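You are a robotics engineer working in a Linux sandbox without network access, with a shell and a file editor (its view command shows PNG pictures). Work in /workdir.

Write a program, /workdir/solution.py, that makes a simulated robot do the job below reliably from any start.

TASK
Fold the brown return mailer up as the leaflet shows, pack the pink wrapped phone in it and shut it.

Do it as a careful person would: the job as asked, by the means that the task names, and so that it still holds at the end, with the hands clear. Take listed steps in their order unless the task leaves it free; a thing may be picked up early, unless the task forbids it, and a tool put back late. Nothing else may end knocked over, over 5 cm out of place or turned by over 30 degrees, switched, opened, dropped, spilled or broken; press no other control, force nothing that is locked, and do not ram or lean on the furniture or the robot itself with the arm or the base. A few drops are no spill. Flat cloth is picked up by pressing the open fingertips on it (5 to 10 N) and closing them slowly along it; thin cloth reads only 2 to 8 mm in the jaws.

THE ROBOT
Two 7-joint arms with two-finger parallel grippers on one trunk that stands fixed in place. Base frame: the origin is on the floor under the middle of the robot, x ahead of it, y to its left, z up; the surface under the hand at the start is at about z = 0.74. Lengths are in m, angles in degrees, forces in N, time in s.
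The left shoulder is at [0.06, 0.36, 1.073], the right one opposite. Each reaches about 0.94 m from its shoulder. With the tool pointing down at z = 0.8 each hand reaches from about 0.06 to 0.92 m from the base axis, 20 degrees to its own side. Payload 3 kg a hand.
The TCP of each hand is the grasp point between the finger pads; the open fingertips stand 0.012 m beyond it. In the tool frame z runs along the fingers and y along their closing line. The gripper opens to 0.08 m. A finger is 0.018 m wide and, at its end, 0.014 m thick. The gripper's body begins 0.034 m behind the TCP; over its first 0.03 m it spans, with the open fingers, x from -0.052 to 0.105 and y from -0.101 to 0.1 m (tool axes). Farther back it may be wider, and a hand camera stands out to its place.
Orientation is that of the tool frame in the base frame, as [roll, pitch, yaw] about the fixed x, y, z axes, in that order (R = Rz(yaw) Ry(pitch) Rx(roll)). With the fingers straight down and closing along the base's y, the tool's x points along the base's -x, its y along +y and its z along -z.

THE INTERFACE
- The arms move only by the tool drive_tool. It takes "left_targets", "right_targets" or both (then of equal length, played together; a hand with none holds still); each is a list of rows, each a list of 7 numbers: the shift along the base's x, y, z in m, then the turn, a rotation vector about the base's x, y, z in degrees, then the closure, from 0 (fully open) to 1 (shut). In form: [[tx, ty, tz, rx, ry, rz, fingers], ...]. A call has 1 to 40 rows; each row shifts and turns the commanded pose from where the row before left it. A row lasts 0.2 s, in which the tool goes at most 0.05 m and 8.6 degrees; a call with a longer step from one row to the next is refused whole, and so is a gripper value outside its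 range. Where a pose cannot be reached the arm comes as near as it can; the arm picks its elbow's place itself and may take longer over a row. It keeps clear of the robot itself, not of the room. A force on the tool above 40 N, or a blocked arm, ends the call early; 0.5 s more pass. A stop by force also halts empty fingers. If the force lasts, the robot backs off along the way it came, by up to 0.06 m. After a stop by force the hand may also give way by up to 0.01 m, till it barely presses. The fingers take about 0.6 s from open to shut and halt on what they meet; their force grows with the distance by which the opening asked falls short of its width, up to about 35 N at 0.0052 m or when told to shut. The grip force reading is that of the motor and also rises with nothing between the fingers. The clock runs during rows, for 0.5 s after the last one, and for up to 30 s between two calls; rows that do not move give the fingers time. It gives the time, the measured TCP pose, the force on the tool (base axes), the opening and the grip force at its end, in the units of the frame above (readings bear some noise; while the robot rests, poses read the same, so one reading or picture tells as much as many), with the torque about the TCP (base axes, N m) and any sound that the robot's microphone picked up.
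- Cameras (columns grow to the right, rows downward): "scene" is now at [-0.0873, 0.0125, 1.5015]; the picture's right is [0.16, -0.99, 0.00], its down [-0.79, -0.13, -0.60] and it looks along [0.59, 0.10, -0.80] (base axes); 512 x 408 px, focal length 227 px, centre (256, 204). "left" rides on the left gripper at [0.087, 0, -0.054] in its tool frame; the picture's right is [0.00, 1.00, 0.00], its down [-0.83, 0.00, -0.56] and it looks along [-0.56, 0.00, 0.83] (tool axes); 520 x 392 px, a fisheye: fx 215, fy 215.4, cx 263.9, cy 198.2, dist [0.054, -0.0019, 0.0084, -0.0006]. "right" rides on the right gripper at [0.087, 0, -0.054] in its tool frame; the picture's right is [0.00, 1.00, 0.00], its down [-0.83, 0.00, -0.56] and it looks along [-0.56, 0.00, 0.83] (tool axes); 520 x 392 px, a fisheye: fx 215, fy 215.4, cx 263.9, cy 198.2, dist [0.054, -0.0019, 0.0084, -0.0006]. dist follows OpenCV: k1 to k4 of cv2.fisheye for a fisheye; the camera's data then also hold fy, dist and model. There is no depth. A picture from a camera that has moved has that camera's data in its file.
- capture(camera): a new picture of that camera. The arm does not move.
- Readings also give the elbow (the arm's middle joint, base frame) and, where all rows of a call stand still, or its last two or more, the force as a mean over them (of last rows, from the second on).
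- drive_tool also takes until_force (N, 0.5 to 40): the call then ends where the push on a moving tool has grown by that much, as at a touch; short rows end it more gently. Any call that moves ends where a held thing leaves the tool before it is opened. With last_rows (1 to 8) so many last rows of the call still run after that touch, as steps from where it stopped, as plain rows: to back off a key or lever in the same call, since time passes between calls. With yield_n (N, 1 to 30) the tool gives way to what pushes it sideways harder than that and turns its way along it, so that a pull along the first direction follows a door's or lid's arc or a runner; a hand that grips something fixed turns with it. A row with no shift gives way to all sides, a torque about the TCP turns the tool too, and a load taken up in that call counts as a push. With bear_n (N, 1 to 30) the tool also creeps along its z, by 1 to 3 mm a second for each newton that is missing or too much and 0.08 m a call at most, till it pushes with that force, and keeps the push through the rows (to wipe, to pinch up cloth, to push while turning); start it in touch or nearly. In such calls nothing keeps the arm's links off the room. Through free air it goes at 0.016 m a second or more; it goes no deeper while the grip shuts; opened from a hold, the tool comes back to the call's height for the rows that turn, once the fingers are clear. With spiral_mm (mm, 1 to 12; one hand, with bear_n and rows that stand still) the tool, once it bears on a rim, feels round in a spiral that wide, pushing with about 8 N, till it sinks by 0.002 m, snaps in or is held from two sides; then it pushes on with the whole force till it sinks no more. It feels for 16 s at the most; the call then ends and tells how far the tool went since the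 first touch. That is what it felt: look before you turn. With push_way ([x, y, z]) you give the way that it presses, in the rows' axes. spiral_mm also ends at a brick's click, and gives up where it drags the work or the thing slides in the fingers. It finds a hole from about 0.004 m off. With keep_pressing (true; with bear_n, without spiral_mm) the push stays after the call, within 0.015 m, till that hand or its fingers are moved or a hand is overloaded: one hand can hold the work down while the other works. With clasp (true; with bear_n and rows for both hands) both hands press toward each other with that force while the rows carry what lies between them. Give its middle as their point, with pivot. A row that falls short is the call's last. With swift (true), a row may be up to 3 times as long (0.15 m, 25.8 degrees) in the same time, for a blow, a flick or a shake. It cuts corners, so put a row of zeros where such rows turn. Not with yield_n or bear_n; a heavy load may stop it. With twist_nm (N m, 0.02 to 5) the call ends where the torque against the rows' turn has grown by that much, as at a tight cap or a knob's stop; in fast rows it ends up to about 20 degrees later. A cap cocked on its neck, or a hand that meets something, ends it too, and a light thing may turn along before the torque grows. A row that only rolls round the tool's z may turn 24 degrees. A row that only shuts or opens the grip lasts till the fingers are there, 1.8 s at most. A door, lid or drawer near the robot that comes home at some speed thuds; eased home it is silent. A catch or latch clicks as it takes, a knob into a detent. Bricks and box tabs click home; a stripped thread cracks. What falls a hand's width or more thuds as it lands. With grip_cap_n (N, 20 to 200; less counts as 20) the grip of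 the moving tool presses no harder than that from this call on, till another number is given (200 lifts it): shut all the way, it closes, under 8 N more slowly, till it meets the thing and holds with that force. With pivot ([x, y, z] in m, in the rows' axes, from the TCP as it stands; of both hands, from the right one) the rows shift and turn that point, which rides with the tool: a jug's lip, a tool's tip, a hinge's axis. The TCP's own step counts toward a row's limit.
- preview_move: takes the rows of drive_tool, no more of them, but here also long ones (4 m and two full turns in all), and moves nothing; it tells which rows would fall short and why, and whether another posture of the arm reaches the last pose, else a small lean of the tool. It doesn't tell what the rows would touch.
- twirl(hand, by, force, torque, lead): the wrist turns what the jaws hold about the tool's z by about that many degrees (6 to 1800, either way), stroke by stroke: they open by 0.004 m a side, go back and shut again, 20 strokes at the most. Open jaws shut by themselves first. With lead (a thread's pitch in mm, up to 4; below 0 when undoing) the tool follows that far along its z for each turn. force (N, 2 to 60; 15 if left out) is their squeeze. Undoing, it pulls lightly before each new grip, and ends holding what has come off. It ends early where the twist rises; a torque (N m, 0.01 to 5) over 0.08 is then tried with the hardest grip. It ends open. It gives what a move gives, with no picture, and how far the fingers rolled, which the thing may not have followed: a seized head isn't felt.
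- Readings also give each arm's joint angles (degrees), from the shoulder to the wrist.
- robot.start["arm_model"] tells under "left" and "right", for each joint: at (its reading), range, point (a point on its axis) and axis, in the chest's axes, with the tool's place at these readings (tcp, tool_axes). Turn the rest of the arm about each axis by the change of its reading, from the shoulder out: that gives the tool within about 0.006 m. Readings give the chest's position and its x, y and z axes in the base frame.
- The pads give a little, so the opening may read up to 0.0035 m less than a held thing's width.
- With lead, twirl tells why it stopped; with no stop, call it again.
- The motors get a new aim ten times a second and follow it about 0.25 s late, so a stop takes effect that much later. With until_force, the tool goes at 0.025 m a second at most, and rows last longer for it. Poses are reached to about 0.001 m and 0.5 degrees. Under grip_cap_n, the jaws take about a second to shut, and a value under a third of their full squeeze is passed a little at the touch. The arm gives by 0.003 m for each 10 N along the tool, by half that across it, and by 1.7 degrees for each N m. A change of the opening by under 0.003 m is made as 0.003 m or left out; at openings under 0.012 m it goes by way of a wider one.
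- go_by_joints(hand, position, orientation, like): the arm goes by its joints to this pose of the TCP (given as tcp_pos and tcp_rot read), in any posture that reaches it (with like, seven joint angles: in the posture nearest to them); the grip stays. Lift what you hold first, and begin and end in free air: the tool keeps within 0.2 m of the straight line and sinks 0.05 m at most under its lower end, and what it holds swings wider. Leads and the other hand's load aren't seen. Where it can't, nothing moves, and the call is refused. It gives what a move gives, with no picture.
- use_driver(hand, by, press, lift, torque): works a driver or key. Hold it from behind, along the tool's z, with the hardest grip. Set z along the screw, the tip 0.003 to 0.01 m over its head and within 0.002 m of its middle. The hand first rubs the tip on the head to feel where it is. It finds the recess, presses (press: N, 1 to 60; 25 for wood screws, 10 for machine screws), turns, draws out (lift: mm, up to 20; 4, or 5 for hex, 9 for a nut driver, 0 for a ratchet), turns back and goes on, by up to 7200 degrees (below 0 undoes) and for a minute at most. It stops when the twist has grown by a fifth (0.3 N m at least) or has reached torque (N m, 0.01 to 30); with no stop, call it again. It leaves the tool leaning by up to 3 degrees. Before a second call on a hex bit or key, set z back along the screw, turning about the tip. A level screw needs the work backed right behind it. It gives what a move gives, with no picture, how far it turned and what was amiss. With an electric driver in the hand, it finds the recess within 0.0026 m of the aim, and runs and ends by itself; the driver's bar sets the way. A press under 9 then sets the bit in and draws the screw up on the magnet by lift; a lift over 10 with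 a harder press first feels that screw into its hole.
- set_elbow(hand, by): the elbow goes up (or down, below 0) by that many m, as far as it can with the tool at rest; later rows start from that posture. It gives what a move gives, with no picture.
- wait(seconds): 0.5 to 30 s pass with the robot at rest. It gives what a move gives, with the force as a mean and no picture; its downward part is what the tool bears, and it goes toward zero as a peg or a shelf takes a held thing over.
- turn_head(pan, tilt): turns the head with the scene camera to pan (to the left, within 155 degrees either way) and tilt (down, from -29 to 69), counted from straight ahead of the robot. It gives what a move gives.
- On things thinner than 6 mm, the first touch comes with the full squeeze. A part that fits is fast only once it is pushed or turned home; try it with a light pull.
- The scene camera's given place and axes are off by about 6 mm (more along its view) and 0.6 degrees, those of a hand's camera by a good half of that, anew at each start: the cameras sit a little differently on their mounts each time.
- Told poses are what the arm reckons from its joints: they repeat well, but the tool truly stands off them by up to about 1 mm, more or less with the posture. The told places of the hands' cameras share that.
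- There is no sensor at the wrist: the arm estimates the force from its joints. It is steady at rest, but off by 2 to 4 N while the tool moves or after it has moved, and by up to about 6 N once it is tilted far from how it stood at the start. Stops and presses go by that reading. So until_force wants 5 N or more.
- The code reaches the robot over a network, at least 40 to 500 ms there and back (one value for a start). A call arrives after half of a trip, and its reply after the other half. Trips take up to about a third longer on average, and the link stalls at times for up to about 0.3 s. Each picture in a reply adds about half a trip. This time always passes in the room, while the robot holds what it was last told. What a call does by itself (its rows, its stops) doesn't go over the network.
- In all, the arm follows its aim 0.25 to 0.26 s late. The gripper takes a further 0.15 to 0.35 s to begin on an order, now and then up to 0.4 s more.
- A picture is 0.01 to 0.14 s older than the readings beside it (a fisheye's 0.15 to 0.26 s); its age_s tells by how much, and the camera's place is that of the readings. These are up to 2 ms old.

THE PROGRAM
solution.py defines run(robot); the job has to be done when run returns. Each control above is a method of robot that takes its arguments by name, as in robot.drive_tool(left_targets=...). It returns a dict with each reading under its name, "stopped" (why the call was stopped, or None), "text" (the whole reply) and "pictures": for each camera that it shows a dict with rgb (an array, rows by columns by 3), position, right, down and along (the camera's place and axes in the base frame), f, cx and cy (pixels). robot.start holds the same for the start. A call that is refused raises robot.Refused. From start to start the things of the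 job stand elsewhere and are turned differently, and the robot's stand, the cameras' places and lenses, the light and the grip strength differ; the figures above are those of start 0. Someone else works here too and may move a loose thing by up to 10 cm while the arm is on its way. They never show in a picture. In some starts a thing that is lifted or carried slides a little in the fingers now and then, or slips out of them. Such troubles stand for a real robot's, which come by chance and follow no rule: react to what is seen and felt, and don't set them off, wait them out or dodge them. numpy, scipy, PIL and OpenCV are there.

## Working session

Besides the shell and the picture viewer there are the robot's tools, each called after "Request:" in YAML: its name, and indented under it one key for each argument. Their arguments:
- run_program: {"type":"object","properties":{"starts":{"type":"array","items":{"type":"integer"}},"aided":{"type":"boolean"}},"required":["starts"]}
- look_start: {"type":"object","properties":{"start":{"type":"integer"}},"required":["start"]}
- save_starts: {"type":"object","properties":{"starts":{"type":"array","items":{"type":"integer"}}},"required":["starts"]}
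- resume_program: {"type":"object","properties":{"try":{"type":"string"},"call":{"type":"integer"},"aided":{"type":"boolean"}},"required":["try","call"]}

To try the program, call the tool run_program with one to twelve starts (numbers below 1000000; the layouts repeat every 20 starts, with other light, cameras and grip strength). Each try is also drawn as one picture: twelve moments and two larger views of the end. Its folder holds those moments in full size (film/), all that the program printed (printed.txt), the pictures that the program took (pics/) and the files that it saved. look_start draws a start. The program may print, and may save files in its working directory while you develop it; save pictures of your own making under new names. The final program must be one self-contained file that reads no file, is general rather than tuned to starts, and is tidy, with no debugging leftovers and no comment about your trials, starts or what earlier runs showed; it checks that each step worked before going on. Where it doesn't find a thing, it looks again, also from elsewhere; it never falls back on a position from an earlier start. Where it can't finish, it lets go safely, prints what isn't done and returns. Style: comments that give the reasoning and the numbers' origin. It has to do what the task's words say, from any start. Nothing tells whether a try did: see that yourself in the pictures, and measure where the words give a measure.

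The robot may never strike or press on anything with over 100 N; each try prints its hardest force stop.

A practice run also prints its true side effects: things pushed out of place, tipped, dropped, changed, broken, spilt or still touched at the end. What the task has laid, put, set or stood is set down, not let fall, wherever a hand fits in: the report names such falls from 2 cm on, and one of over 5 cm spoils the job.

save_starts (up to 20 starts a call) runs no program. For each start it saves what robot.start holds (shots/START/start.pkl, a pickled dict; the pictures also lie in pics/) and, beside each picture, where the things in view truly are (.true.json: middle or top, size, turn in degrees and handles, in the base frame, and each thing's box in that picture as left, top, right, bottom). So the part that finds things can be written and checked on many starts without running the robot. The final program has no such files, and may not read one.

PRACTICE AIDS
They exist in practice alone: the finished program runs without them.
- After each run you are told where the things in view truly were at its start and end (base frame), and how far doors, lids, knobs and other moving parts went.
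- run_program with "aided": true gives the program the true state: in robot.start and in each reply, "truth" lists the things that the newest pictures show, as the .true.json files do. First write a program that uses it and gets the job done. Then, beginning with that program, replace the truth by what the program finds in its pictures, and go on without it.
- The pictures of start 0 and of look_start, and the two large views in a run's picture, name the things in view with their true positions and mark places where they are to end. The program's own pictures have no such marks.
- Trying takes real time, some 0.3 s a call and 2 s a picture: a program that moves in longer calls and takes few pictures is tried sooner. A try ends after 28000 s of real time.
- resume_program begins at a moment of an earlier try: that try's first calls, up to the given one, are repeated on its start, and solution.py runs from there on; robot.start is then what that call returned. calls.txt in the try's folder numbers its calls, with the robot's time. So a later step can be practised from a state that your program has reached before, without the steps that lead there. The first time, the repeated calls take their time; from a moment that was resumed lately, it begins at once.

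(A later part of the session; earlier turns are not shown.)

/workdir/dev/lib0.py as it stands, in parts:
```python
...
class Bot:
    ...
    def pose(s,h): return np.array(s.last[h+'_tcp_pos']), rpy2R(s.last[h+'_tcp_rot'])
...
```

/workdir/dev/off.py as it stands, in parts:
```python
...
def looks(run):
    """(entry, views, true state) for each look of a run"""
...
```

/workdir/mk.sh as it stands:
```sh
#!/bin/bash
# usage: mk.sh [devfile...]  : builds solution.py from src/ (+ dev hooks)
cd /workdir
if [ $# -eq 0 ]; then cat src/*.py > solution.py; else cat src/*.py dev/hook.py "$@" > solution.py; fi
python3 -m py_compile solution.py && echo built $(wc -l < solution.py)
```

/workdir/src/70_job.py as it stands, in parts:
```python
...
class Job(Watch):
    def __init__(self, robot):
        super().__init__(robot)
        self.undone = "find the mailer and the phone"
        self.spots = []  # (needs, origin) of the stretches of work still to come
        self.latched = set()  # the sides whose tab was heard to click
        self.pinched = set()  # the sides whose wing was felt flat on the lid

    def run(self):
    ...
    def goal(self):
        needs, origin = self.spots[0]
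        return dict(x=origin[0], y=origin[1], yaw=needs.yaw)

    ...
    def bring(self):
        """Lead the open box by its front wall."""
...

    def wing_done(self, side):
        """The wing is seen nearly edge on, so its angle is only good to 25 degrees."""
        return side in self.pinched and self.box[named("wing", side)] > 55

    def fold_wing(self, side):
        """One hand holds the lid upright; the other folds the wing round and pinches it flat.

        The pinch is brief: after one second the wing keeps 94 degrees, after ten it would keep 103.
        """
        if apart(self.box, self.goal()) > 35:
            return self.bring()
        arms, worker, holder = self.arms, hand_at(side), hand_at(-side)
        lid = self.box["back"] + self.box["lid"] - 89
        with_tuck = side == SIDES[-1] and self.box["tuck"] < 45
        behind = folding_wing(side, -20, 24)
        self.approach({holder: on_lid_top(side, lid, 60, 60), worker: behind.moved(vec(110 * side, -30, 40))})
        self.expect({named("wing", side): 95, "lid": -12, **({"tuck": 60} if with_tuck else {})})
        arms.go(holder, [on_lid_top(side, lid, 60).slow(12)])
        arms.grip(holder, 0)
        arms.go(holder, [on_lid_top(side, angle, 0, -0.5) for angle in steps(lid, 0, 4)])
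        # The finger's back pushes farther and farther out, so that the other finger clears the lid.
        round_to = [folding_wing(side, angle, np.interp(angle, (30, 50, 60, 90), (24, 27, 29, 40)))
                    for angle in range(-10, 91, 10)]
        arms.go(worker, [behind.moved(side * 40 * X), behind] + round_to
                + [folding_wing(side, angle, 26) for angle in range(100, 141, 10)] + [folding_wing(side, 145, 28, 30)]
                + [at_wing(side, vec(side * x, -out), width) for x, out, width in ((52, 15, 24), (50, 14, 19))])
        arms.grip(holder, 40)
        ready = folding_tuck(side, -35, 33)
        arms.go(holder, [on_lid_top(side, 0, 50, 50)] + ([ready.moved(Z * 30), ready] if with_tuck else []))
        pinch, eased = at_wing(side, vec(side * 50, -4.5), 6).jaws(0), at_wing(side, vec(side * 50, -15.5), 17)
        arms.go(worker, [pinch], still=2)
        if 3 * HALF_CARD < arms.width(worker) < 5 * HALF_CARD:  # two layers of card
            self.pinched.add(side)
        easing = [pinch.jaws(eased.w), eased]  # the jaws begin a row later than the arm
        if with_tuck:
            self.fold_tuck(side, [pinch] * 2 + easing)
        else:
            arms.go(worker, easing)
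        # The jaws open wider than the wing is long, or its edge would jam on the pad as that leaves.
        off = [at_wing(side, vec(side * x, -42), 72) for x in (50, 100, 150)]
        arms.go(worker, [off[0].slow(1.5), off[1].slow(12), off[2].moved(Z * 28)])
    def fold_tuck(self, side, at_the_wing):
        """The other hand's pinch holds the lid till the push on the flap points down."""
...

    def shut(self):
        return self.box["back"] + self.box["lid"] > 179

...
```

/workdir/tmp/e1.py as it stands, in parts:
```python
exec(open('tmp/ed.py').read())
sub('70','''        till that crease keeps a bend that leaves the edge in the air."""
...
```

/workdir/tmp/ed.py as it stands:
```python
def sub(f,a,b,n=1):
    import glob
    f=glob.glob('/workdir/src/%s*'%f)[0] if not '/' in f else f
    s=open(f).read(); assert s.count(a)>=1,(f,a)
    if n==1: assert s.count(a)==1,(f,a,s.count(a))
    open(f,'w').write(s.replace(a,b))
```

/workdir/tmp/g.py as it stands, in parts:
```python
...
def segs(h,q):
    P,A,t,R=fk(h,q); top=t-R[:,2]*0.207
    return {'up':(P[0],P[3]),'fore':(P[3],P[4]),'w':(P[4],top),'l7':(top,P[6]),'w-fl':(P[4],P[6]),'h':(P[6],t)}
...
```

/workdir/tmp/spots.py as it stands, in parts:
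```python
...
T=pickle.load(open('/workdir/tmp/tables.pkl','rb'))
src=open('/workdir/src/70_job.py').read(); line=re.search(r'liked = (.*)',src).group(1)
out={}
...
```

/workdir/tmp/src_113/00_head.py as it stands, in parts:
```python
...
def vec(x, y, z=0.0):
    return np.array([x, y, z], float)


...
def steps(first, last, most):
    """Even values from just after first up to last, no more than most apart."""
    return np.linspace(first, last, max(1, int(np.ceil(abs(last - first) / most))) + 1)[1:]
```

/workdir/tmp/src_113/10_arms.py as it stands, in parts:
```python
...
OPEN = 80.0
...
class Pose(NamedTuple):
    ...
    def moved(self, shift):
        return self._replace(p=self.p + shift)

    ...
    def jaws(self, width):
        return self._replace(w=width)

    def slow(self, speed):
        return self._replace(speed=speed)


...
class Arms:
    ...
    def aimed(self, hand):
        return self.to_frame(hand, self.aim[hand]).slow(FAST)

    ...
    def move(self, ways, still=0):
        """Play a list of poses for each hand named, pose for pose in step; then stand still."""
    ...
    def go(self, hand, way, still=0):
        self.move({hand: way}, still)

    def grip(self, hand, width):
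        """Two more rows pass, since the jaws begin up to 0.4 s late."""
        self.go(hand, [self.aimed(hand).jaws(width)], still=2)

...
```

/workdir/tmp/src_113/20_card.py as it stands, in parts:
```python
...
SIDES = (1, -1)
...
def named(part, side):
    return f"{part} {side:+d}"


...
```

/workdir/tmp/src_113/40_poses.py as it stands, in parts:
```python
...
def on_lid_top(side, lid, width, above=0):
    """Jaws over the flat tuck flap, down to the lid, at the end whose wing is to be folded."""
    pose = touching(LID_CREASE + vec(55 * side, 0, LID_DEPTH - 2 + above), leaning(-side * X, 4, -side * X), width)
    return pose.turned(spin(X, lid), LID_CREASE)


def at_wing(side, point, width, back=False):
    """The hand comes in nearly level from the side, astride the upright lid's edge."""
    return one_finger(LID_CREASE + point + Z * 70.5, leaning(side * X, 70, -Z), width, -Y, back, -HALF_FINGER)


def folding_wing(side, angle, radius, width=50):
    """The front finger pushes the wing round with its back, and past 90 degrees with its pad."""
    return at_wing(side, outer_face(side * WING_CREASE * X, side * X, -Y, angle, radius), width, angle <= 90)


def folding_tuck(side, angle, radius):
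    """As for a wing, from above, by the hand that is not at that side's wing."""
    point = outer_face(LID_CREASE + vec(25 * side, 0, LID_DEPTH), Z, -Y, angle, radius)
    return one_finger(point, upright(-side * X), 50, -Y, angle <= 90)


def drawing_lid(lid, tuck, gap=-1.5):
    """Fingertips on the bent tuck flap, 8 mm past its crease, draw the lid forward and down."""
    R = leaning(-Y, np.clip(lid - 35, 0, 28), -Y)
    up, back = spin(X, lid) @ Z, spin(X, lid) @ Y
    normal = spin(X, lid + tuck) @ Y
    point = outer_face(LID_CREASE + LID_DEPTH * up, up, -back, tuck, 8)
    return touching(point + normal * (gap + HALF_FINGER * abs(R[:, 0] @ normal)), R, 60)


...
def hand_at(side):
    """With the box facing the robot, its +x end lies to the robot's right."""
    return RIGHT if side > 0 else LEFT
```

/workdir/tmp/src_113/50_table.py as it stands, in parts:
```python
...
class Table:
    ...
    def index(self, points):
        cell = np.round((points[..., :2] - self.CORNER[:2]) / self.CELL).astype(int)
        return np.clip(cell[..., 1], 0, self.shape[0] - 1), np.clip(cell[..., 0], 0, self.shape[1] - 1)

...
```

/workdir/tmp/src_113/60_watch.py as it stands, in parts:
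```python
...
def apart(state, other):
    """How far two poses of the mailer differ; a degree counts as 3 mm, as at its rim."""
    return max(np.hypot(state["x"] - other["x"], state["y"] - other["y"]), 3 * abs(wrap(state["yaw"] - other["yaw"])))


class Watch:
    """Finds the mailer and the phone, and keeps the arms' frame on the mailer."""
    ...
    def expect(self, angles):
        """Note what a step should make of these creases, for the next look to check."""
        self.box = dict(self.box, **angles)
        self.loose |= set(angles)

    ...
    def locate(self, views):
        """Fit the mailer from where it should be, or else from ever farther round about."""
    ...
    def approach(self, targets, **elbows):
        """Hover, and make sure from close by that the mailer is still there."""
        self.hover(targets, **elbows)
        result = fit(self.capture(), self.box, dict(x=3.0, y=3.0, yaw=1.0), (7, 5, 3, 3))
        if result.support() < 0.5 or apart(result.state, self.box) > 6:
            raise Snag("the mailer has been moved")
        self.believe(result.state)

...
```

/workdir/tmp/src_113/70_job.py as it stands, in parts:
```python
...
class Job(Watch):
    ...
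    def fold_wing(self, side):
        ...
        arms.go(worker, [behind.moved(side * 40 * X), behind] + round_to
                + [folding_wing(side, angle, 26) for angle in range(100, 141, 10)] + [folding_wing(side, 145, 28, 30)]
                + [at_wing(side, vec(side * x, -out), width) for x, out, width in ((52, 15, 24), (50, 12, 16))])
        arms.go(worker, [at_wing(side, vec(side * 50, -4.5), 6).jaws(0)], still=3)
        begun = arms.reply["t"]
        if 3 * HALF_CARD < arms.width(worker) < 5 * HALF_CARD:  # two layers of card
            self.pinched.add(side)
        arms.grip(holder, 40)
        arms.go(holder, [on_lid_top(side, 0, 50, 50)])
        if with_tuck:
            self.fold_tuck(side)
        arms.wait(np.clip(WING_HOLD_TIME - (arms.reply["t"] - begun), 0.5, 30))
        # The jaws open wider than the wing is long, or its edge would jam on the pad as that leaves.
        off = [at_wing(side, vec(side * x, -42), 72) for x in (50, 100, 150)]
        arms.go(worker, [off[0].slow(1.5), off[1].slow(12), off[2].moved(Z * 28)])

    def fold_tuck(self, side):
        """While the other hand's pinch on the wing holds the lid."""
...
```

```bash
cd /workdir && sed -n '/^class Fit/,/^def find_blank/p' src/30_sight.py | head -170; grep -n "^def \|^class " src/30_sight.py
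```

```text
class Fit(NamedTuple):
    state: dict
    doubt: dict  # the standard error left in each key that was free
    found: np.ndarray  # for each panel, how many edge points were found where the model has them
    sought: np.ndarray  # ... and how many should have shown

    def support(self, *names):
        panels = [list(PANELS).index(name) for name in names or PANELS]
        return self.found[panels].sum() / max(self.sought[panels].sum(), 1)


def fit(views, state, spread, reaches=(10, 7, 5, 3, 3), calibrate=False):
    """Gauss-Newton fit of the model's silhouettes to the card's edges in all views.

    spread gives the keys that may change, each with its prior standard deviation. With calibrate,
    the errors of the cameras' mounts are fitted too, and changed in place.
    """
    keys, state = list(spread), dict(state)
    cameras = sorted({view.camera for view in views}) if calibrate else []
    mounts = views[0].mounts
    prior = np.r_[[spread[key] for key in keys], *[np.repeat(MOUNT_SPREAD[c], 3) for c in cameras]]
    gone = np.r_[np.zeros(len(keys)), *[mounts[c] for c in cameras]]
    for reach in reaches:
        normal, pull = np.diag(prior ** -2.0), -gone / prior ** 2
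        found, sought = np.zeros((2, len(PANELS)))
        shape = rim(state)
        for view in views:
            index, points, across, distance = view.edges(*shape, reach)
            sought += np.bincount(RIM_OWNER[index], minlength=len(PANELS))
            found += np.bincount(RIM_OWNER[index], np.abs(distance) < 1.5, len(PANELS))
            seen = ~np.isnan(distance)
            if seen.sum() < 5:
                continue
            index, points, across, distance = index[seen], points[seen], across[seen], distance[seen]
            here = view.pixels(points)
            gradient = np.column_stack([((view.pixels(points + e) - here) * across).sum(1) for e in (X, Y, Z)])
            jacobian = np.zeros((len(index), len(prior)))
            jacobian[:, :len(keys)] = np.einsum("ni,nik->nk", gradient, motions(state, keys, index, points))
            if calibrate:
                origin, axes = view.place()
                first = len(keys) + 6 * cameras.index(view.camera)
                jacobian[:, first:first + 3] = -gradient @ axes
                jacobian[:, first + 3:first + 6] = np.radians(np.cross(gradient, points - origin) @ axes)
            # Neighbours on an edge err alike, so each counts as if it were good to 1.5 px only.
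            weight = 1 / (1 + (distance / (reach / 3)) ** 2) ** 2 / 1.5 ** 2
            normal += jacobian.T @ (jacobian * weight[:, None])
            pull += jacobian.T @ (distance * weight)
        change = np.linalg.solve(normal, pull)
        gone += change
        for key, value in zip(keys, change):
            state[key] += value
        for camera, value in zip(cameras, change[len(keys):].reshape(-1, 6)):
            mounts[camera] += value
    return Fit(state, dict(zip(keys, np.sqrt(np.diag(np.linalg.inv(normal))))), found, sought)


def lid_by_print(views, state):
    """The lid's angle at which two cameras see the same print on it.

    The box's outline hardly changes over the lid's last 15 degrees, but this is good to one.
    """
    spots, lid = block_points(vec(-70, 10, -HALF_CARD), vec(70, 92, -HALF_CARD), 1.5), CREASES.index("lid")
    prints = [cv2.GaussianBlur(view.picture["rgb"][..., 2].astype(np.float32), (0, 0), 1) for view in views]

    def likeness(angle):
        origins, axes = panel_frames(dict(state, lid=angle))
        points = origins[lid] + spots @ axes[lid].T
        return np.corrcoef([view.sample(image, view.pixels(points)[None])[0] for view, image in zip(views, prints)])[0, 1]

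    return max(np.arange(30.0, 100), key=likeness)


PHONE_LENGTH, PHONE_WIDTH, PHONE_HEIGHT = 126.0, 56.0, 22.0
SLEEVE_LENGTH = 110.0  # the pink part; the phone's black end stands out of it


class Phone(NamedTuple):
    middle: np.ndarray  # in the base frame, with z = 0
    yaw: float  # toward its black end

    def outline(self):
        return block_points(-vec(PHONE_LENGTH, PHONE_WIDTH) / 2, vec(PHONE_LENGTH, PHONE_WIDTH) / 2, 14) \
            @ spin(Z, self.yaw).T + self.middle


def find_phone(views, floor, black_end=None):
    """The phone, if it lies level at that height, from the nearest view that shows all of it.

    In the shade of the box its black end is hard to tell, so there the way of that end is given.
    """
    found = []
    for view in views:
        pink = view.pink & ~view.hidden
        count, labels = cv2.connectedComponents(cv2.dilate(pink.astype(np.uint8), np.ones((3, 3), np.uint8)))
        sizes = np.bincount(labels[pink], minlength=count)
        for label in np.flatnonzero(sizes > 60):
            hull = cv2.convexHull(np.argwhere(pink & (labels == label))[:, ::-1].astype(np.int32))
            inside = cv2.fillConvexPoly(np.zeros(view.shape, np.uint8), hull, 1) > 0
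            # Red parts have a pink fringe, but are red within.
            if sizes[label] < 0.25 * inside.sum() or (view.brown[inside] > 1.3).mean() > 0.1:
                continue
            origin, rays = view.place()[0], view.rays(hull[:, 0].astype(float))
            cut_off = view.sample(view.hidden, hull + 2 * square(1, 1)[:, :2], 1.0).any()
            if cut_off or rays[:, 2].max() > -0.2:
                continue
            # A block's plan is where its silhouette, cast on its top and on its bottom, overlaps.
            top, bottom = ((origin + rays * (floor + z - origin[2]) / rays[:, 2:])[:, :2].astype(np.float32)
                           for z in (PHONE_HEIGHT - 3, 5))
            area, plan = cv2.intersectConvexConvex(top, bottom)
            if area < 100:
                continue
            middle, size, yaw = cv2.minAreaRect(plan)
            if abs(max(size) - SLEEVE_LENGTH) > 12 or abs(min(size) - PHONE_WIDTH) > 12:
                continue
            yaw += 90 * (size[0] < size[1])
            along = spin(Z, yaw) @ X
            # A shadow is as dark as the black end, but keeps the colour of the table or the card.
            patch = block_points(vec(SLEEVE_LENGTH / 2 + 3, -16, 17), vec(SLEEVE_LENGTH / 2 + 13, 16, 17), 3)
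            ends = np.array([patch @ spin(Z, way).T for way in (yaw, yaw + 180)]) + vec(*middle, floor)
            colour = np.ptp(view.picture["rgb"], axis=2) + view.picture["rgb"].max(axis=2) / 4
            ahead, behind = np.median(view.sample(colour, view.pixels(ends), 255), axis=1)
            yaw += 180 * (ahead > behind if black_end is None else along @ black_end < 0)
            middle = vec(*middle) + spin(Z, yaw) @ X * (PHONE_LENGTH - SLEEVE_LENGTH) / 2
            found.append((np.linalg.norm(middle + Z * floor - origin), Phone(middle, yaw)))
    return min(found, key=lambda entry: entry[0])[1] if found else None


13:class View:
141:def overlap(views, state):
147:def square(half, spacing):
153:def search(views, state, shifts, turns):
171:def scan(views, state, creases):
181:def motions(state, keys, index, points):
198:class Fit(NamedTuple):
209:def fit(views, state, spread, reaches=(10, 7, 5, 3, 3), calibrate=False):
254:def lid_by_print(views, state):
274:class Phone(NamedTuple):
283:def find_phone(views, floor, black_end=None):
```

```bash
cd /workdir && export OMP_NUM_THREADS=1 && cat > tmp/wv.py <<'E'
exec(open('/workdir/dev/off.py').read())
for run in sys.argv[1:]:
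    L=[l for l in looks(run) if l[0]['tag']=='locate']
    out=[]
    for e,views,t,T in L[-4:-1]:
        w=Watch.__new__(Watch); w.box=dict(e['box']); w.loose=set(e['loose'])
        w.box.update({'wing +1':95,'wing -1':95,'tuck':60}); w.loose|={'wing +1','wing -1','tuck','lid'}
        r=w.locate(views)
        out.append(' '.join('%d/%d'%(r.state[k],t[k]) for k in('wing +1','wing -1','tuck')) if r else 'none')
    print(run,' | '.join(out),flush=True)
E
(python3 tmp/wv.py 107_start42 107_start49 107_start50 107_start54 107_start55 107_start59 > tmp/wv1.txt 2>&1 &) ; python3 tmp/wv.py 108_start41 108_start43 108_start44 108_start45 108_start46 108_start48 108_start53 > tmp/wv2.txt 2>&1; sleep 5; cat tmp/wv1.txt tmp/wv2.txt; sed -n 171,180p src/30_sight.py
```

```text
107_start42 1/0 3/0 14/1 | 105/103 0/0 2/0 | 111/103 104/103 58/60
107_start49 -1/0 -1/0 3/0 | 87/103 0/0 0/0 | 91/103 105/103 60/61
107_start50 0/0 0/0 2/0 | 90/103 -1/0 1/1 | 93/103 103/103 60/60
107_start54 0/0 0/0 3/0 | 103/103 0/0 0/0 | 106/103 103/103 61/62
107_start55 0/0 0/0 1/0 | 96/103 0/0 1/1 | 93/103 103/103 61/62
107_start59 -1/0 -2/-1 2/0 | 91/103 -2/-1 0/0 | 93/103 105/103 59/61
108_start41 89/103 0/0 1/1 | 101/103 106/103 60/61 | 93/109 91/103 83/98
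108_start43 0/0 -1/0 4/1 | 86/103 -1/0 3/1 | 102/103 105/103 60/61
108_start44 -1/0 -2/0 3/1 | 96/103 0/0 2/1 | 98/103 102/103 61/62
108_start45 0/0 0/0 4/1 | 98/103 -1/0 0/1 | 104/103 102/103 60/60
108_start46 0/0 0/0 0/0 | 92/103 0/0 1/1 | 95/103 102/103 60/61
108_start48 -1/0 -1/0 1/1 | 100/103 -1/0 1/1 | 104/103 105/103 59/60
108_start53 0/0 0/0 3/1 | 91/103 -1/0 1/1 | 95/103 103/103 59/60
def scan(views, state, creases):
    """Try each crease at all its angles. One that the silhouettes can't tell stays as expected."""
    expected, state = state, dict(state)
    for crease in list(creases) * 2:
        angles = np.r_[state[crease], np.arange(-72 if crease == "lid" else -24, 115, 6.0)]
        scores = [overlap(views, dict(state, **{crease: angle})) for angle in angles]
        state[crease] = angles[np.argmax(scores - 1.5 * np.abs(angles - expected[crease]))]
    return state
```

```bash
cd /workdir && python3 - <<'E'
exec(open('tmp/ed.py').read())
s=open('src/70_job.py').read()
a=s.index('    def wing_done'); b=s.index('    def shut(self)')
s=s[:a]+'''    def wing_done(self, side):
        """The wing is seen nearly edge on, so its angle is only good to 25 degrees."""
        return self.box[named("wing", side)] > 60 and (side != SIDES[-1] or self.box["tuck"] > 45)

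    def fold_wing(self, side):
        """One hand holds the lid upright; the other folds the wing round and pinches it flat.

        While the last wing is pinched, the first hand is free to fold the tuck flap.
        """
        if apart(self.box, self.goal()) > 35:
            return self.bring()
        arms, worker, holder = self.arms, hand_at(side), hand_at(-side)
        lid = self.box["back"] + self.box["lid"] - 89
        with_tuck, wide = side == SIDES[-1], 60 if self.box["tuck"] < 20 else OPEN
        behind = folding_wing(side, -20, 24)
        self.approach({holder: on_lid_top(side, lid, wide, 60), worker: behind.moved(vec(110 * side, -30, 40))})
        self.expect({named("wing", side): 95, "lid": -12, "tuck": 60 * with_tuck})
        arms.go(holder, [on_lid_top(side, lid, wide).slow(12)])
        arms.grip(holder, 0)
        arms.go(holder, [on_lid_top(side, angle, 0, -0.5) for angle in steps(lid, 0, 4)])
        # The finger's back pushes farther and farther out, so that the other finger clears the lid.
        round_to = [folding_wing(side, angle, np.interp(angle, (30, 50, 60, 90), (24, 27, 29, 40)))
                    for angle in range(-10, 91, 10)]
        arms.go(worker, [behind.moved(side * 40 * X), behind] + round_to
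                + [folding_wing(side, angle, 26) for angle in range(100, 141, 10)] + [folding_wing(side, 145, 28, 30)]
                + [at_wing(side, vec(side * x, -out), width) for x, out, width in ((52, 15, 24), (50, 14, 19))])
        arms.grip(holder, 40)
        push, away = tuck_ways(side) if with_tuck else ([], [])
        arms.go(holder, [on_lid_top(side, 0, 50, 50)] + [pose.moved(Z * above) for pose in push[:1] for above in (30, 0)])
        # The pinch is brief: after one second a wing keeps 94 degrees, after ten it would keep 103.
        pinch, eased = at_wing(side, vec(side * 50, -4.5), 6).jaws(0), at_wing(side, vec(side * 50, -15.5), 17)
        push = push[:1] * 2 + push or [arms.aimed(holder)] * 6
        arms.move({holder: push, worker: [pinch] * (len(push) - 1) + [pinch.jaws(eased.w), eased]})
        if away:
            arms.go(holder, away)
        # The jaws open wider than the wing is long, or its edge would jam on the pad as that leaves.
        off = [at_wing(side, vec(side * x, -42), 72) for x in (50, 100, 150)]
        arms.go(worker, [off[0].slow(1.5), off[1].slow(12), off[2].moved(Z * 28)])

'''+s[b:]
s=s.replace('''        self.pinched = set()  # the sides whose wing was felt flat on the lid
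''','')
open('src/70_job.py','w').write(s)
sub('40','''def drawing_lid(lid''','''def tuck_ways(side):
    """Round with the tuck flap, a row a pose, till it will keep 60 degrees; and away from it."""
    push = ((-35, 33), (0, 32), (25, 32), (48, 33), (68, 38), (90, 45), (103, 31), (115, 31), (125, 31))
    free = folding_tuck(side, 90.5, 31)
    return ([folding_tuck(side, *at) for at in push],
            [folding_tuck(side, angle, 31) for angle in (115, 105, 95)] + [free.moved(Z * 25), free.moved(Z * 70)])


def drawing_lid(lid''')
E
./rs.sh 108_start43 404 "STOP=13"
```

```text
runs/108_start43/snap_404.pkl
built 2171
```

Request:
resume_program:
  try: "108_start43"
  call: 404
  aided: true

```text
start 43: the program ran to its end; ended at 806 s after 63 calls; force stops 0; side effects: none; picture: runs/117_start43/film.png
truly, at the start (base frame, m): brown return mailer middle [0.469, 0.141, 0.741], turned -39.0 degrees; pink wrapped phone middle [0.502, -0.094, 0.751], turned 8.0 degrees; brown return mailer inside top [0.472, 0.144, 0.743], turned -39.0 degrees; red front shell middle [0.564, -0.218, 0.751], turned -90.0 degrees; brown return mailer left lid wing middle [0.488, 0.317, 0.741], turned to 0.0 degrees (shut 90.0, open 0.0); brown return mailer tuck flap middle [0.606, 0.307, 0.741], turned to -0.0 degrees (shut 90.0, open 0.0); brown return mailer lid middle [0.562, 0.254, 0.741], turned to -0.0 degrees (shut 90.0, open 0.0); brown return mailer left back ear middle [0.429, 0.268, 0.741], turned to 0.0 degrees (shut 90.0, open 0.0); white keypad middle [0.424, -0.218, 0.756], turned -90.0 degrees; brown return mailer back wall middle [0.516, 0.198, 0.741], turned to -0.0 degrees (shut 90.0, open 0.0); green keypad board middle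 [0.564, -0.303, 0.754], turned -90.0 degrees; brown return mailer right front ear middle [0.51, 0.013, 0.741], turned to -0.0 degrees (shut 90.0, open 0.0); brown return mailer right inner wall middle [0.599, 0.035, 0.741], turned to 0.0 degrees (shut 90.0, open 0.0); large parts board middle [0.506, -0.304, 0.746], turned -90.0 degrees; brown return mailer right lid wing middle [0.639, 0.193, 0.741], turned to 0.0 degrees (shut 90.0, open 0.0); brown return mailer right wall top middle [0.579, 0.051, 0.741], turned to 0.0 degrees (shut 90.0, open 0.0)
truly, at the end (base frame, m): brown return mailer middle [0.422, 0.122, 0.741], turned -91.0 degrees; pink wrapped phone middle [0.415, 0.121, 0.754], turned 89.0 degrees; brown return mailer inside top [0.426, 0.122, 0.743], turned -91.0 degrees; brown return mailer right lid wing middle [0.466, 0.039, 0.84], turned to 91.5 degrees (shut 90.0, open 0.0); brown return mailer left lid wing middle [0.468, 0.202, 0.84], turned to 95.2 degrees (shut 90.0, open 0.0); brown return mailer tuck flap middle [0.477, 0.121, 0.896], turned to 61.9 degrees (shut 90.0, open 0.0); brown return mailer right wall top middle [0.421, 0.031, 0.787], turned to 87.1 degrees (shut 90.0, open 0.0); brown return mailer left wall top middle [0.423, 0.212, 0.786], turned to 93.1 degrees (shut 90.0, open 0.0); brown return mailer lid middle [0.482, 0.121, 0.836], turned to -11.8 degrees (shut 90.0, open 0.0); brown return mailer right outer wall middle [0.421, 0.028, 0.764], turned to 89.4 degrees (shut 90.0, open 0.0); brown return mailer right inner wall middle [0.421, 0.035, 0.765], turned to 92.0 degrees (shut 90.0, open 0.0); brown return mailer left outer wall middle [0.423, 0.215, 0.764], turned to 89.4 degrees (shut 90.0, open 0.0); brown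 return mailer left inner wall middle [0.423, 0.208, 0.764], turned to 85.9 degrees (shut 90.0, open 0.0); brown return mailer back wall middle [0.473, 0.121, 0.764], turned to 90.7 degrees (shut 90.0, open 0.0); brown return mailer front wall middle [0.37, 0.122, 0.764], turned to 89.5 degrees (shut 90.0, open 0.0); white keypad middle [0.424, -0.218, 0.756], turned -90.0 degrees
truly, parts that move: brown return mailer left lid wing turns from 90 (shut) to 0 (open) degrees: 0 at the start, -0.4 to 159.8 on the way, 95.2 at the end; brown return mailer tuck flap turns from 90 (shut) to 0 (open) degrees: -0 at the start, -0.5 to 119 on the way, 61.9 at the end; brown return mailer lid turns from 90 (shut) to 0 (open) degrees: -0 at the start, -31.9 to 0.3 on the way, -11.8 at the end; brown return mailer left back ear turns from 90 (shut) to 0 (open) degrees: 0 at the start, 0 to 0 on the way, 0 at the end; brown return mailer back wall turns from 90 (shut) to 0 (open) degrees: -0 at the start, -0 to 91.1 on the way, 90.7 at the end; brown return mailer right front ear turns from 90 (shut) to 0 (open) degrees: -0 at the start, -0 to -0 on the way, -0 at the end; brown return mailer right inner wall turns from 90 (shut) to 0 (open) degrees: 0 at the start, 0 to 92 on the way, 92 at the end; brown return mailer right lid wing turns from 90 (shut) to 0 (open) degrees: 0 at the start, -0.1 to 161.1 on the way, 91.5 at the end
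 12:n436 423,126,-94   ; 13:n467 420,122,-91   tuck=60/62;
```

```bash
cd /workdir && python3 tmp/lg.py 117_start43 18 60 | grep -v go_b | cut -c1-150 | grep -v ",220 "
```

```text
18 driv 735 l:54,58,156 F-1,1,-1 w3 r:227,78,153 F2,-3,-2 w50  tuck=4 lid=-6 Rtop=87 bwall=91 Rinn=92 Rout=89 fwall=89 Ltop=93 Linn=86 | 422,120,-90
19 driv 740 l:54,58,156 F-2,0,-1 w3 r:65,53,113 F5,-4,-3 w19  Rwing=161 Lout=89 | 423,120,-90
20 driv 742 l:56,58,156 F0,-1,-1 w40 r:66,53,113 F4,-3,-2 w19  Rwing=153 tuck=1 lid=-10 | 423,122,-90
21 driv 744 l:55,60,206 F-1,0,-2 w50 r:65,55,113 F4,-3,-3 w19  | 422,122,-91
22 driv 746 l:55,62,206 F-1,0,-2 w50 r:66,55,113 F3,-2,-3 w17  Rwing=155 | 423,125,-94
23 driv 749 l:55,61,206 F-1,0,-2 w50 r:165,62,141 F3,-3,-1 w72  Rwing=92 lid=-17 | 424,125,-94
29 driv 759 l:-157,11,219 F-0,-1,-0 w80 r:162,32,219 F3,-1,-0 w80  | 424,125,-94
42 driv 774 l:-230,69,152 F-1,-1,-1 w50 r:-56,94,211 F3,-2,-3 w60  | 424,125,-94
47 driv 778 l:-230,68,153 F-1,0,-1 w50 r:-55,79,153 F2,-0,-2 w60  | 424,125,-94
48 driv 780 l:-229,69,153 F-1,0,-1 w50 r:-54,80,153 F2,-1,-3 w3  | 423,126,-94
49 driv 781 l:-229,72,152 F-1,0,-1 w50 r:-54,55,156 F5,-0,0 w3  lid=-4 | 420,126,-94
50 driv 786 l:-66,52,113 F-2,-2,-0 w19 r:-55,57,156 F4,-0,-1 w3  Lwing=160 tuck=3 | 419,125,-94
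51 driv 788 l:-66,52,113 F-2,0,0 w19 r:-56,56,157 F3,-1,-1 w40  Lwing=152 tuck=1 lid=-8 | 420,124,-93
52 driv 790 l:-67,53,113 F-1,-1,-1 w19 r:-26,116,185 F3,-2,-1 w50  lid=-10 | 419,123,-93
53 driv 793 l:-67,44,113 F-0,-1,-1 w17 r:-27,48,145 F6,-2,4 w50  Lwing=156 tuck=119 lid=0 | 427,123,-92
54 driv 795 l:-67,49,113 F1,0,-1 w17 r:-27,48,230 F3,-2,-1 w50  Lwing=154 lid=-5 tuck=62 | 423,122,-91
55 driv 797 l:-167,56,142 F0,-1,0 w72 r:-27,49,230 F2,-1,0 w50  Lwing=95 lid=-12 | 422,122,-91
```

```bash
cd /workdir && python3 - <<'E'
exec(open('tmp/ed.py').read())
s=open('src/70_job.py').read()
a=s.index('        push, away = tuck_ways(side) if'); b=s.index('        # The jaws open wider than the wing is long')
s=s[:a]+'''        arms.go(holder, [on_lid_top(side, 0, 50, 50)])
        # Two seconds of pinching, in one call, make the wing keep 95 degrees; ten would make 103.
        pinch, eased = at_wing(side, vec(side * 50, -4.5), 6).jaws(0), at_wing(side, vec(side * 50, -15.5), 17)
        pinching = [pinch] * 10 + [pinch.jaws(eased.w), eased]
        if with_tuck:
            self.fold_tuck(side, pinching)
        else:
            arms.go(worker, pinching)
'''+s[b:]
s=s.replace('''    def shut(self):''','''    def fold_tuck(self, side, pinching):
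        """Round to where it will keep 60 degrees, while the other hand's pinch holds the lid."""
        hand, behind, free = hand_at(-side), folding_tuck(side, -35, 33), folding_tuck(side, 90.5, 31)
        self.arms.go(hand, [behind.moved(Z * 30), behind])
        round_to = ((0, 32), (25, 32), (48, 33), (68, 38), (90, 45), (103, 31), (115, 31), (125, 31))
        wait_for_jaws = [behind] * 3
        self.arms.move({hand: wait_for_jaws + [folding_tuck(side, *at) for at in round_to], hand_at(side): pinching})
        self.arms.go(hand, [folding_tuck(side, angle, 31) for angle in (115, 105, 95)]
                     + [free.moved(Z * 25), free.moved(Z * 70)])

    def shut(self):''')
open('src/70_job.py','w').write(s)
s=open('src/40_poses.py').read()
a=s.index('def tuck_ways'); b=s.index('def drawing_lid')
open('src/40_poses.py','w').write(s[:a]+s[b:])
E
grep -n "def astride_side" -B22 -A8 src/40_poses.py; python3 - <<'E'
import json,glob
for run in sorted(glob.glob('/workdir/runs/10[78]_*')):
    rows=[json.loads(l) for l in open(run+'/log.jsonl')]
    T={}; out=[]
    cl=[e['n'] for e in rows if any('click' in x for x in e['extra'])]
    hist={}
    for e in rows:
        for t in e.get('truth',[]):
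            if 'now' in t: T[t['name'].replace('brown return mailer ','')]=t['now']
        hist[e['n']]=dict(T)
    for n,s in zip(cl,('right','left')):
        g=lambda n:'%.0f/%.0f'%(hist[n][s+' wall top'],hist[n][s+' inner wall'])
        out.append('n%d '%n+' '.join(g(n+k) for k in(-1,0,1,2,3,4,5))+' end '+g(rows[-1]['n']))
    print(run[-7:],len(cl),' | '.join(out))
E
```

```text
143-
144-
145-def behind_lid(side, y, z):
146-    """Shut fingers at the back of the raised tuck flap, the hand's narrow side to what is behind."""
147-    return touching(vec(60 * side, y + HALF_CARD, z), leaning(side * X, 10, -Y), 0, HALF_FINGER)
148-
149-
150-def raising_side(side, angle):
151-    """The back of the inner finger bears 10 mm under the side flap's edge."""
152-    outward, lean = side * X, np.interp(angle, (20, 50, 80), (15, 12, 0))
153-    edge = outer_face(vec(side * HALF_LENGTH, 0, HALF_CARD), outward, Z, angle, SIDE_FLAP)
154-    point = edge - 10 * (outward * sin(lean) + Z * cos(lean))
155-    return one_finger(point, leaning(outward, lean, -Y), 44, -outward, back=True)
156-
157-
158-def rolling_side(side, angle):
159-    """The same finger lays the flap's upper part over the ears."""
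160-    radius = TOP_WIDTH + np.interp(angle, (50, 90), (32, 41))
161-    point = outer_face(vec(side * HALF_LENGTH, 0, RIDGE), Z, -side * X, angle, radius)
162-    return one_finger(point, upright(-Y), 44, -side * X, back=True)
163-
164-
165:def astride_side(side, x, height, width):
166-    """Jaws astride the side wall, the inner finger's pad at x."""
167-    return one_finger(vec(side * x, 0, height), upright(-Y), width, -side * X)
168-
169-
170-def on_lid_top(side, lid, width, above=0):
171-    """Jaws over the flat tuck flap, down to the lid, at the end whose wing is to be folded."""
172-    pose = touching(LID_CREASE + vec(55 * side, 0, LID_DEPTH - 2 + above), leaning(-side * X, 4, -side * X), width)
173-    return pose.turned(spin(X, lid), LID_CREASE)
start42 2 n319 70/107 80/99 80/98 80/98 80/98 88/91 88/91 end 88/91 | n364 79/100 81/98 81/98 81/98 81/98 94/85 94/85 end 94/85
start49 2 n424 80/99 81/99 81/98 81/98 81/98 88/91 88/91 end 88/91 | n473 70/108 80/100 80/99 80/99 80/99 90/89 90/89 end 90/89
start50 2 n265 80/99 81/98 81/98 81/98 81/98 90/89 90/89 end 90/89 | n305 80/86 80/99 81/98 81/98 81/98 81/98 90/89 end 90/89
start54 2 n322 80/99 81/99 81/98 81/98 81/98 91/88 91/88 end 91/88 | n372 80/99 80/99 82/98 82/97 82/97 82/97 91/88 end 91/88
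start55 2 n310 70/108 81/100 80/99 80/99 80/99 89/90 89/90 end 89/90 | n357 78/101 81/99 81/98 81/98 81/98 94/85 94/85 end 94/85
start59 2 n319 74/105 86/92 87/92 87/92 87/92 87/92 87/92 end 87/92 | n365 77/102 80/100 80/99 80/99 80/99 94/85 94/85 end 94/85
start41 2 n285 80/100 80/101 80/99 80/99 80/99 90/89 90/89 end 89/90 | n337 79/100 81/100 80/99 80/99 80/99 90/89 90/89 end 90/89
start43 2 n286 70/108 80/100 80/99 80/99 80/99 87/92 87/92 end 87/92 | n333 70/108 80/100 80/99 80/99 80/99 94/85 94/85 end 93/86
start44 2 n262 80/99 82/98 82/97 82/97 82/97 91/88 91/88 end 91/88 | n310 70/107 80/99 80/99 80/99 80/99 92/87 92/87 end 92/88
start45 2 n294 71/103 81/98 81/98 81/98 81/98 93/86 93/86 end 93/86 | n345 80/99 81/100 80/99 80/99 80/99 94/85 94/85 end 94/85
start46 2 n281 79/89 81/98 81/98 81/98 81/98 81/98 89/90 end 89/90 | n323 70/108 80/98 80/98 80/98 80/98 93/86 93/86 end 93/86
start48 2 n294 78/101 80/100 80/99 80/99 80/99 88/91 88/91 end 88/91 | n341 80/99 81/100 80/98 80/98 80/98 90/89 90/89 end 90/89
start53 2 n320 80/87 81/100 81/99 81/98 81/98 81/98 89/90 end 89/90 | n361 78/91 81/99 81/98 81/98 81/98 81/98 92/88 end 92/88
```

```bash
cd /workdir && echo "CHEAT=False" > dev/c1.py; ./mk.sh dev/job.py dev/c1.py
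```

```text
built 2172
```

Request:
run_program:
  starts: [500118,2007]
  aided: true

```text
start 500118: the program ran to its end; ended at 979 s after 552 calls; force stops 0; side effects: none; picture: runs/118_start500118/film.png
truly, at the start (base frame, m): brown return mailer middle [0.59, 0.121, 0.741], turned 167.0 degrees; pink wrapped phone middle [0.801, -0.131, 0.751], turned -29.0 degrees; brown return mailer inside top [0.589, 0.117, 0.743], turned 167.0 degrees; brown return mailer tuck flap middle [0.542, -0.089, 0.741], turned to -0.0 degrees (shut 90.0, open 0.0); brown return mailer left lid wing middle [0.653, -0.045, 0.741], turned to 0.0 degrees (shut 90.0, open 0.0); brown return mailer lid middle [0.558, -0.022, 0.741], turned to -0.0 degrees (shut 90.0, open 0.0); brown return mailer right front ear middle [0.497, 0.217, 0.741], turned to -0.0 degrees (shut 90.0, open 0.0); brown return mailer right lid wing middle [0.462, -0.002, 0.741], turned to 0.0 degrees (shut 90.0, open 0.0); brown return mailer right wall top middle [0.452, 0.152, 0.741], turned to 0.0 degrees (shut 90.0, open 0.0); brown return mailer right inner wall middle [0.427, 0.158, 0.741], turned to 0.0 degrees (shut 90.0, open 0.0); brown return mailer right outer wall middle [0.477, 0.147, 0.741], turned to -0.0 degrees (shut 90.0, open 0.0); brown return mailer front wall middle [0.607, 0.193, 0.741], turned to 0.0 degrees (shut 90.0, open 0.0); brown return mailer back wall middle [0.574, 0.049, 0.741], turned to -0.0 degrees (shut 90.0, open 0.0); brown return mailer left back ear middle [0.683, 0.025, 0.741], turned to 0.0 degrees (shut 90.0, open 0.0); brown return mailer right back ear middle [0.465, 0.075, 0.741], turned to 0.0 degrees (shut 90.0, open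 0.0); white keypad middle [0.914, -0.243, 0.756], turned -45.0 degrees
truly, at the end (base frame, m): brown return mailer right wall top middle [0.443, 0.042, 0.787], turned to 87.7 degrees (shut 90.0, open 0.0); brown return mailer left wall top middle [0.448, 0.222, 0.787], turned to 90.5 degrees (shut 90.0, open 0.0); brown return mailer right outer wall middle [0.443, 0.038, 0.764], turned to 89.4 degrees (shut 90.0, open 0.0); brown return mailer right lid wing middle [0.443, 0.051, 0.769], turned to 95.1 degrees (shut 90.0, open 0.0); brown return mailer right inner wall middle [0.443, 0.045, 0.765], turned to 91.4 degrees (shut 90.0, open 0.0); brown return mailer left outer wall middle [0.448, 0.225, 0.764], turned to 89.4 degrees (shut 90.0, open 0.0); brown return mailer left lid wing middle [0.447, 0.212, 0.769], turned to 95.5 degrees (shut 90.0, open 0.0); brown return mailer left inner wall middle [0.448, 0.218, 0.765], turned to 88.6 degrees (shut 90.0, open 0.0); brown return mailer lid middle [0.446, 0.132, 0.784], turned to 90.8 degrees (shut 90.0, open 0.0); brown return mailer back wall middle [0.497, 0.13, 0.764], turned to 91.6 degrees (shut 90.0, open 0.0); brown return mailer front wall middle [0.394, 0.133, 0.764], turned to 89.0 degrees (shut 90.0, open 0.0); magnifying glass middle [0.672, 0.615, 0.749], turned -128.0 degrees; leaflet middle [0.872, 0.361, 0.873], turned -43.0 degrees
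truly, parts that move: brown return mailer tuck flap turns from 90 (shut) to 0 (open) degrees: -0 at the start, -0.8 to 119.8 on the way, 88.6 at the end; brown return mailer left lid wing turns from 90 (shut) to 0 (open) degrees: 0 at the start, -0.3 to 159.8 on the way, 95.5 at the end; brown return mailer lid turns from 90 (shut) to 0 (open) degrees: -0 at the start, -60.7 to 90.8 on the way, 90.8 at the end; brown return mailer right front ear turns from 90 (shut) to 0 (open) degrees: -0 at the start, -23 to 172 on the way, 89.4 at the end; brown return mailer right lid wing turns from 90 (shut) to 0 (open) degrees: 0 at the start, -0.2 to 161.7 on the way, 95.1 at the end; brown return mailer right wall top turns from 90 (shut) to 0 (open) degrees: 0 at the start, 0 to 98.8 on the way, 87.7 at the end; brown return mailer right inner wall turns from 90 (shut) to 0 (open) degrees: 0 at the start, 0 to 107.7 on the way, 91.4 at the end; brown return mailer right outer wall turns from 90 (shut) to 0 (open) degrees: -0 at the start, -0.3 to 90.6 on the way, 89.4 at the end
  spots ['510,170', '515,180', '460,130'] tab 740.2,740.0
 2:n54 591,122,167   ; 2:n78 637,84,105   ; 2:n101 583,13,31   ; 2:n128 565,-1,17   ; 2:n153 510,172,-1   ; 3:n179 512,176,-1   fwall=86/86; 4:n208 512,176,-2   bwall=86/87; 5:n232 520,182,-90   ; 6:n268 521,181,-89   ; 7:n301 521,182,-89   ; 8:n353 520,182,-89   Rtop=90/88; 9:n397 519,183,-89   Ltop=90/91; 10:n430 518,182,-89   ; 11:n454 459,130,-90   ; 12:n481 456,137,-94   ; 13:n516 453,134,-92   tuck=61/63; 14:n552 445,133,-92   lid=92/91;DONE

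start 2007: the program ran to its end; ended at 1011 s after 487 calls; force stops 0; side effects: none; picture: runs/118_start2007/film.png
truly, at the start (base frame, m): brown return mailer middle [0.462, 0.134, 0.741], turned -22.0 degrees; pink wrapped phone middle [0.508, -0.071, 0.751], turned 84.0 degrees; brown return mailer inside top [0.463, 0.137, 0.743], turned -22.0 degrees; brown return mailer tuck flap middle [0.541, 0.333, 0.741], turned to -0.0 degrees (shut 90.0, open 0.0); brown return mailer lid middle [0.516, 0.27, 0.741], turned to -0.0 degrees (shut 90.0, open 0.0); brown return mailer left lid wing middle [0.426, 0.307, 0.741], turned to 0.0 degrees (shut 90.0, open 0.0); brown return mailer right lid wing middle [0.607, 0.235, 0.741], turned to 0.0 degrees (shut 90.0, open 0.0); brown return mailer back wall middle [0.489, 0.203, 0.741], turned to -0.0 degrees (shut 90.0, open 0.0); leaflet middle [0.765, 0.195, 0.873], turned -97.0 degrees; brown return mailer left back ear middle [0.385, 0.243, 0.741], turned to 0.0 degrees (shut 90.0, open 0.0); brown return mailer right back ear middle [0.592, 0.16, 0.741], turned to 0.0 degrees (shut 90.0, open 0.0); tape dispenser middle [0.86, -0.18, 0.776], turned -98.0 degrees; red front shell middle [0.514, -0.268, 0.751], turned -90.0 degrees; brown return mailer right front ear middle [0.539, 0.025, 0.741], turned to -0.0 degrees (shut 90.0, open 0.0); brown return mailer right inner wall middle [0.617, 0.072, 0.741], turned to 0.0 degrees (shut 90.0, open 0.0); brown return mailer right wall top middle [0.593, 0.081, 0.741], turned to 0.0 degrees (shut 90.0, open 0.0)
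truly, at the end (base frame, m): brown return mailer inside top [0.399, 0.099, 0.743], turned -90.0 degrees; brown return mailer right wall top middle [0.396, 0.008, 0.787], turned to 89.7 degrees (shut 90.0, open 0.0); brown return mailer left wall top middle [0.395, 0.189, 0.786], turned to 91.3 degrees (shut 90.0, open 0.0); brown return mailer right outer wall middle [0.396, 0.005, 0.764], turned to 89.4 degrees (shut 90.0, open 0.0); brown return mailer right lid wing middle [0.395, 0.018, 0.768], turned to 95.5 degrees (shut 90.0, open 0.0); brown return mailer right inner wall middle [0.396, 0.012, 0.765], turned to 89.4 degrees (shut 90.0, open 0.0); brown return mailer left outer wall middle [0.395, 0.192, 0.764], turned to 89.4 degrees (shut 90.0, open 0.0); brown return mailer left lid wing middle [0.394, 0.179, 0.768], turned to 95.2 degrees (shut 90.0, open 0.0); brown return mailer left inner wall middle [0.395, 0.185, 0.765], turned to 87.8 degrees (shut 90.0, open 0.0); brown return mailer lid middle [0.396, 0.099, 0.784], turned to 91.1 degrees (shut 90.0, open 0.0); brown return mailer back wall middle [0.446, 0.099, 0.764], turned to 91.5 degrees (shut 90.0, open 0.0); brown return mailer front wall middle [0.343, 0.098, 0.764], turned to 89.0 degrees (shut 90.0, open 0.0); white keypad middle [0.374, -0.268, 0.756], turned -90.0 degrees; red front shell middle [0.514, -0.268, 0.751], turned -90.0 degrees; small display middle [0.374, -0.353, 0.755], turned -90.0 degrees; large parts board middle [0.456, -0.354, 0.746], turned -90.0 degrees
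truly, parts that move: brown return mailer tuck flap turns from 90 (shut) to 0 (open) degrees: -0 at the start, -0.6 to 119.4 on the way, 88.3 at the end; brown return mailer lid turns from 90 (shut) to 0 (open) degrees: -0 at the start, -63.9 to 91.1 on the way, 91.1 at the end; brown return mailer left lid wing turns from 90 (shut) to 0 (open) degrees: 0 at the start, -0.5 to 160.5 on the way, 95.2 at the end; brown return mailer right lid wing turns from 90 (shut) to 0 (open) degrees: 0 at the start, -0.1 to 162.2 on the way, 95.5 at the end; brown return mailer back wall turns from 90 (shut) to 0 (open) degrees: -0 at the start, -0 to 146.3 on the way, 91.5 at the end; brown return mailer left back ear turns from 90 (shut) to 0 (open) degrees: 0 at the start, -24.2 to 162 on the way, 89.4 at the end; brown return mailer right back ear turns from 90 (shut) to 0 (open) degrees: 0 at the start, -24.2 to 162.3 on the way, 89.4 at the end; brown return mailer right front ear turns from 90 (shut) to 0 (open) degrees: -0 at the start, -27.7 to 169.5 on the way, 89.4 at the end
  spots ['450,110', '475,140', '410,100'] tab 739.7,740.1
 2:n53 461,134,-21   ; 2:n75 451,135,-24   ; 2:n92 449,115,1   ; 3:n123 450,119,1   fwall=87/87; 4:n153 450,118,1   bwall=86/87; 5:n178 479,140,-90   ; 6:n217 479,140,-90   ; 7:n248 479,140,-90   ; 8:n295 477,140,-90   Rtop=90/90; 9:n336 476,140,-90   Ltop=90/91; 10:n367 475,140,-90   ; 11:n392 408,100,-90   ; 12:n423 403,106,-93   ; 13:n454 403,102,-91   tuck=63/64; 14:n487 395,98,-89   lid=92/91;DONE
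```

```bash
cd /workdir && python3 - <<'E'
import json,glob,os,numpy as np
from scipy.spatial.transform import Rotation as Ro
runs=sorted([r for r in glob.glob('/workdir/runs/*') if os.path.exists(r+'/log.jsonl')],key=lambda r:int(os.path.basename(r).split('_')[0]))
N=0
for run in runs:
    try: rows=[json.loads(l) for l in open(run+'/log.jsonl')]
    except Exception: continue
    seq=[];segs=[]
    for e in rows:
        if 'right_tcp_pos' not in e or e.get('call')=='capture': continue
        P=[t for t in e.get('truth',[]) if t['name'].endswith('wrapped phone')]
        held=abs(e['right_gripper_width']-0.056)<0.005 and e['right_grasp_force']>10
        if held and P:
            R=Ro.from_euler('xyz',e['right_tcp_rot'],degrees=True).as_matrix()
            o=1000*R.T@(np.array(P[0]['centre'])-e['right_tcp_pos'])
            if np.linalg.norm(o)<80: seq.append((e['n'],o,P[0].get('tilt',0)))
        elif not held and seq: segs.append((seq,e)); seq=[]
    for s,e in segs:
        N+=1
        d=np.abs(np.array([x[1] for x in s])-s[0][1]).max(0)
        lost=[x for x in e.get('extra',[]) if 'left the tool' in x]
        if d.max()>2.5 or (lost and e['right_gripper_width']<0.04): print(os.path.basename(run),[(x[0],np.round(x[1]).astype(int).tolist(),round(x[2])) for x in s],'LOST' if lost else '')
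print(N,'holds')
E
```

```text
Traceback (most recent call last):
  File "<stdin>", line 16, in <module>
KeyError: 'n'
```

```bash
cd /workdir && cat > tmp/slips.py <<'E'
import json,glob,os,sys,numpy as np
from scipy.spatial.transform import Rotation as Ro
runs=sorted([r for r in glob.glob('/workdir/runs/*') if os.path.exists(r+'/log.jsonl')],key=lambda r:int(os.path.basename(r).split('_')[0]))
N=0
for run in runs:
    if int(os.path.basename(run).split('_')[0])<int(sys.argv[1]): continue
    try: rows=[json.loads(l) for l in open(run+'/log.jsonl')]
    except Exception: continue
    seq=[];segs=[]
    for i,e in enumerate(rows):
        if 'right_tcp_pos' not in e or e.get('call')=='capture' or 'right_grasp_force' not in e: continue
        P=[t for t in e.get('truth',[]) if t['name'].endswith('wrapped phone')]
        held=abs(e['right_gripper_width']-0.056)<0.005 and e['right_grasp_force']>10
        if held and P:
            R=Ro.from_euler('xyz',e['right_tcp_rot'],degrees=True).as_matrix()
            o=1000*R.T@(np.array(P[0]['centre'])-e['right_tcp_pos'])
            if np.linalg.norm(o)<80: seq.append((e.get('n',i),o,P[0].get('tilt',0)))
        elif not held and seq: segs.append((seq,e)); seq=[]
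    for s,e in segs:
        N+=1
        d=np.abs(np.array([x[1] for x in s])-s[0][1]).max(0)
        lost=[x for x in e.get('extra',[]) if 'left the tool' in x]
        if d.max()>2.5 or (lost and e['right_gripper_width']<0.04): print(os.path.basename(run),[(x[0],np.round(x[1]).astype(int).tolist(),round(x[2])) for x in s],'LOST' if lost else '')
print(N,'holds')
E
python3 tmp/slips.py 0
```

```text
105_start19 [(386, [-25, 0, 12], 0), (387, [-25, 0, 12], 0)] LOST
106_start14 [(432, [-7, 0, 13], 0), (433, [-7, 0, 13], 0), (434, [-9, 1, 17], 6), (435, [-9, 1, 17], 4), (436, [-10, 0, 16], 0)] 
106_start18 [(363, [-8, 0, 12], 0), (364, [-7, -1, 12], 0), (365, [-11, 2, 18], 3), (366, [-9, 1, 19], 5), (367, [-9, 1, 18], 2), (368, [-9, 1, 19], 1)] 
106_start18 [(394, [-7, 0, 13], 0), (395, [-7, 0, 12], 0), (396, [-6, 0, 15], 0), (397, [-7, 1, 16], 1), (398, [-7, 0, 16], 1)] 
107_start42 [(394, [-7, 0, 11], 0), (395, [-7, 1, 12], 0), (396, [-7, 0, 15], 1), (397, [-7, 1, 14], 1)] 
108_start46 [(353, [-9, 0, 13], 0), (354, [-9, 0, 14], 0), (355, [-9, 0, 19], 4), (356, [-9, 1, 18], 0)] 
88 holds
```

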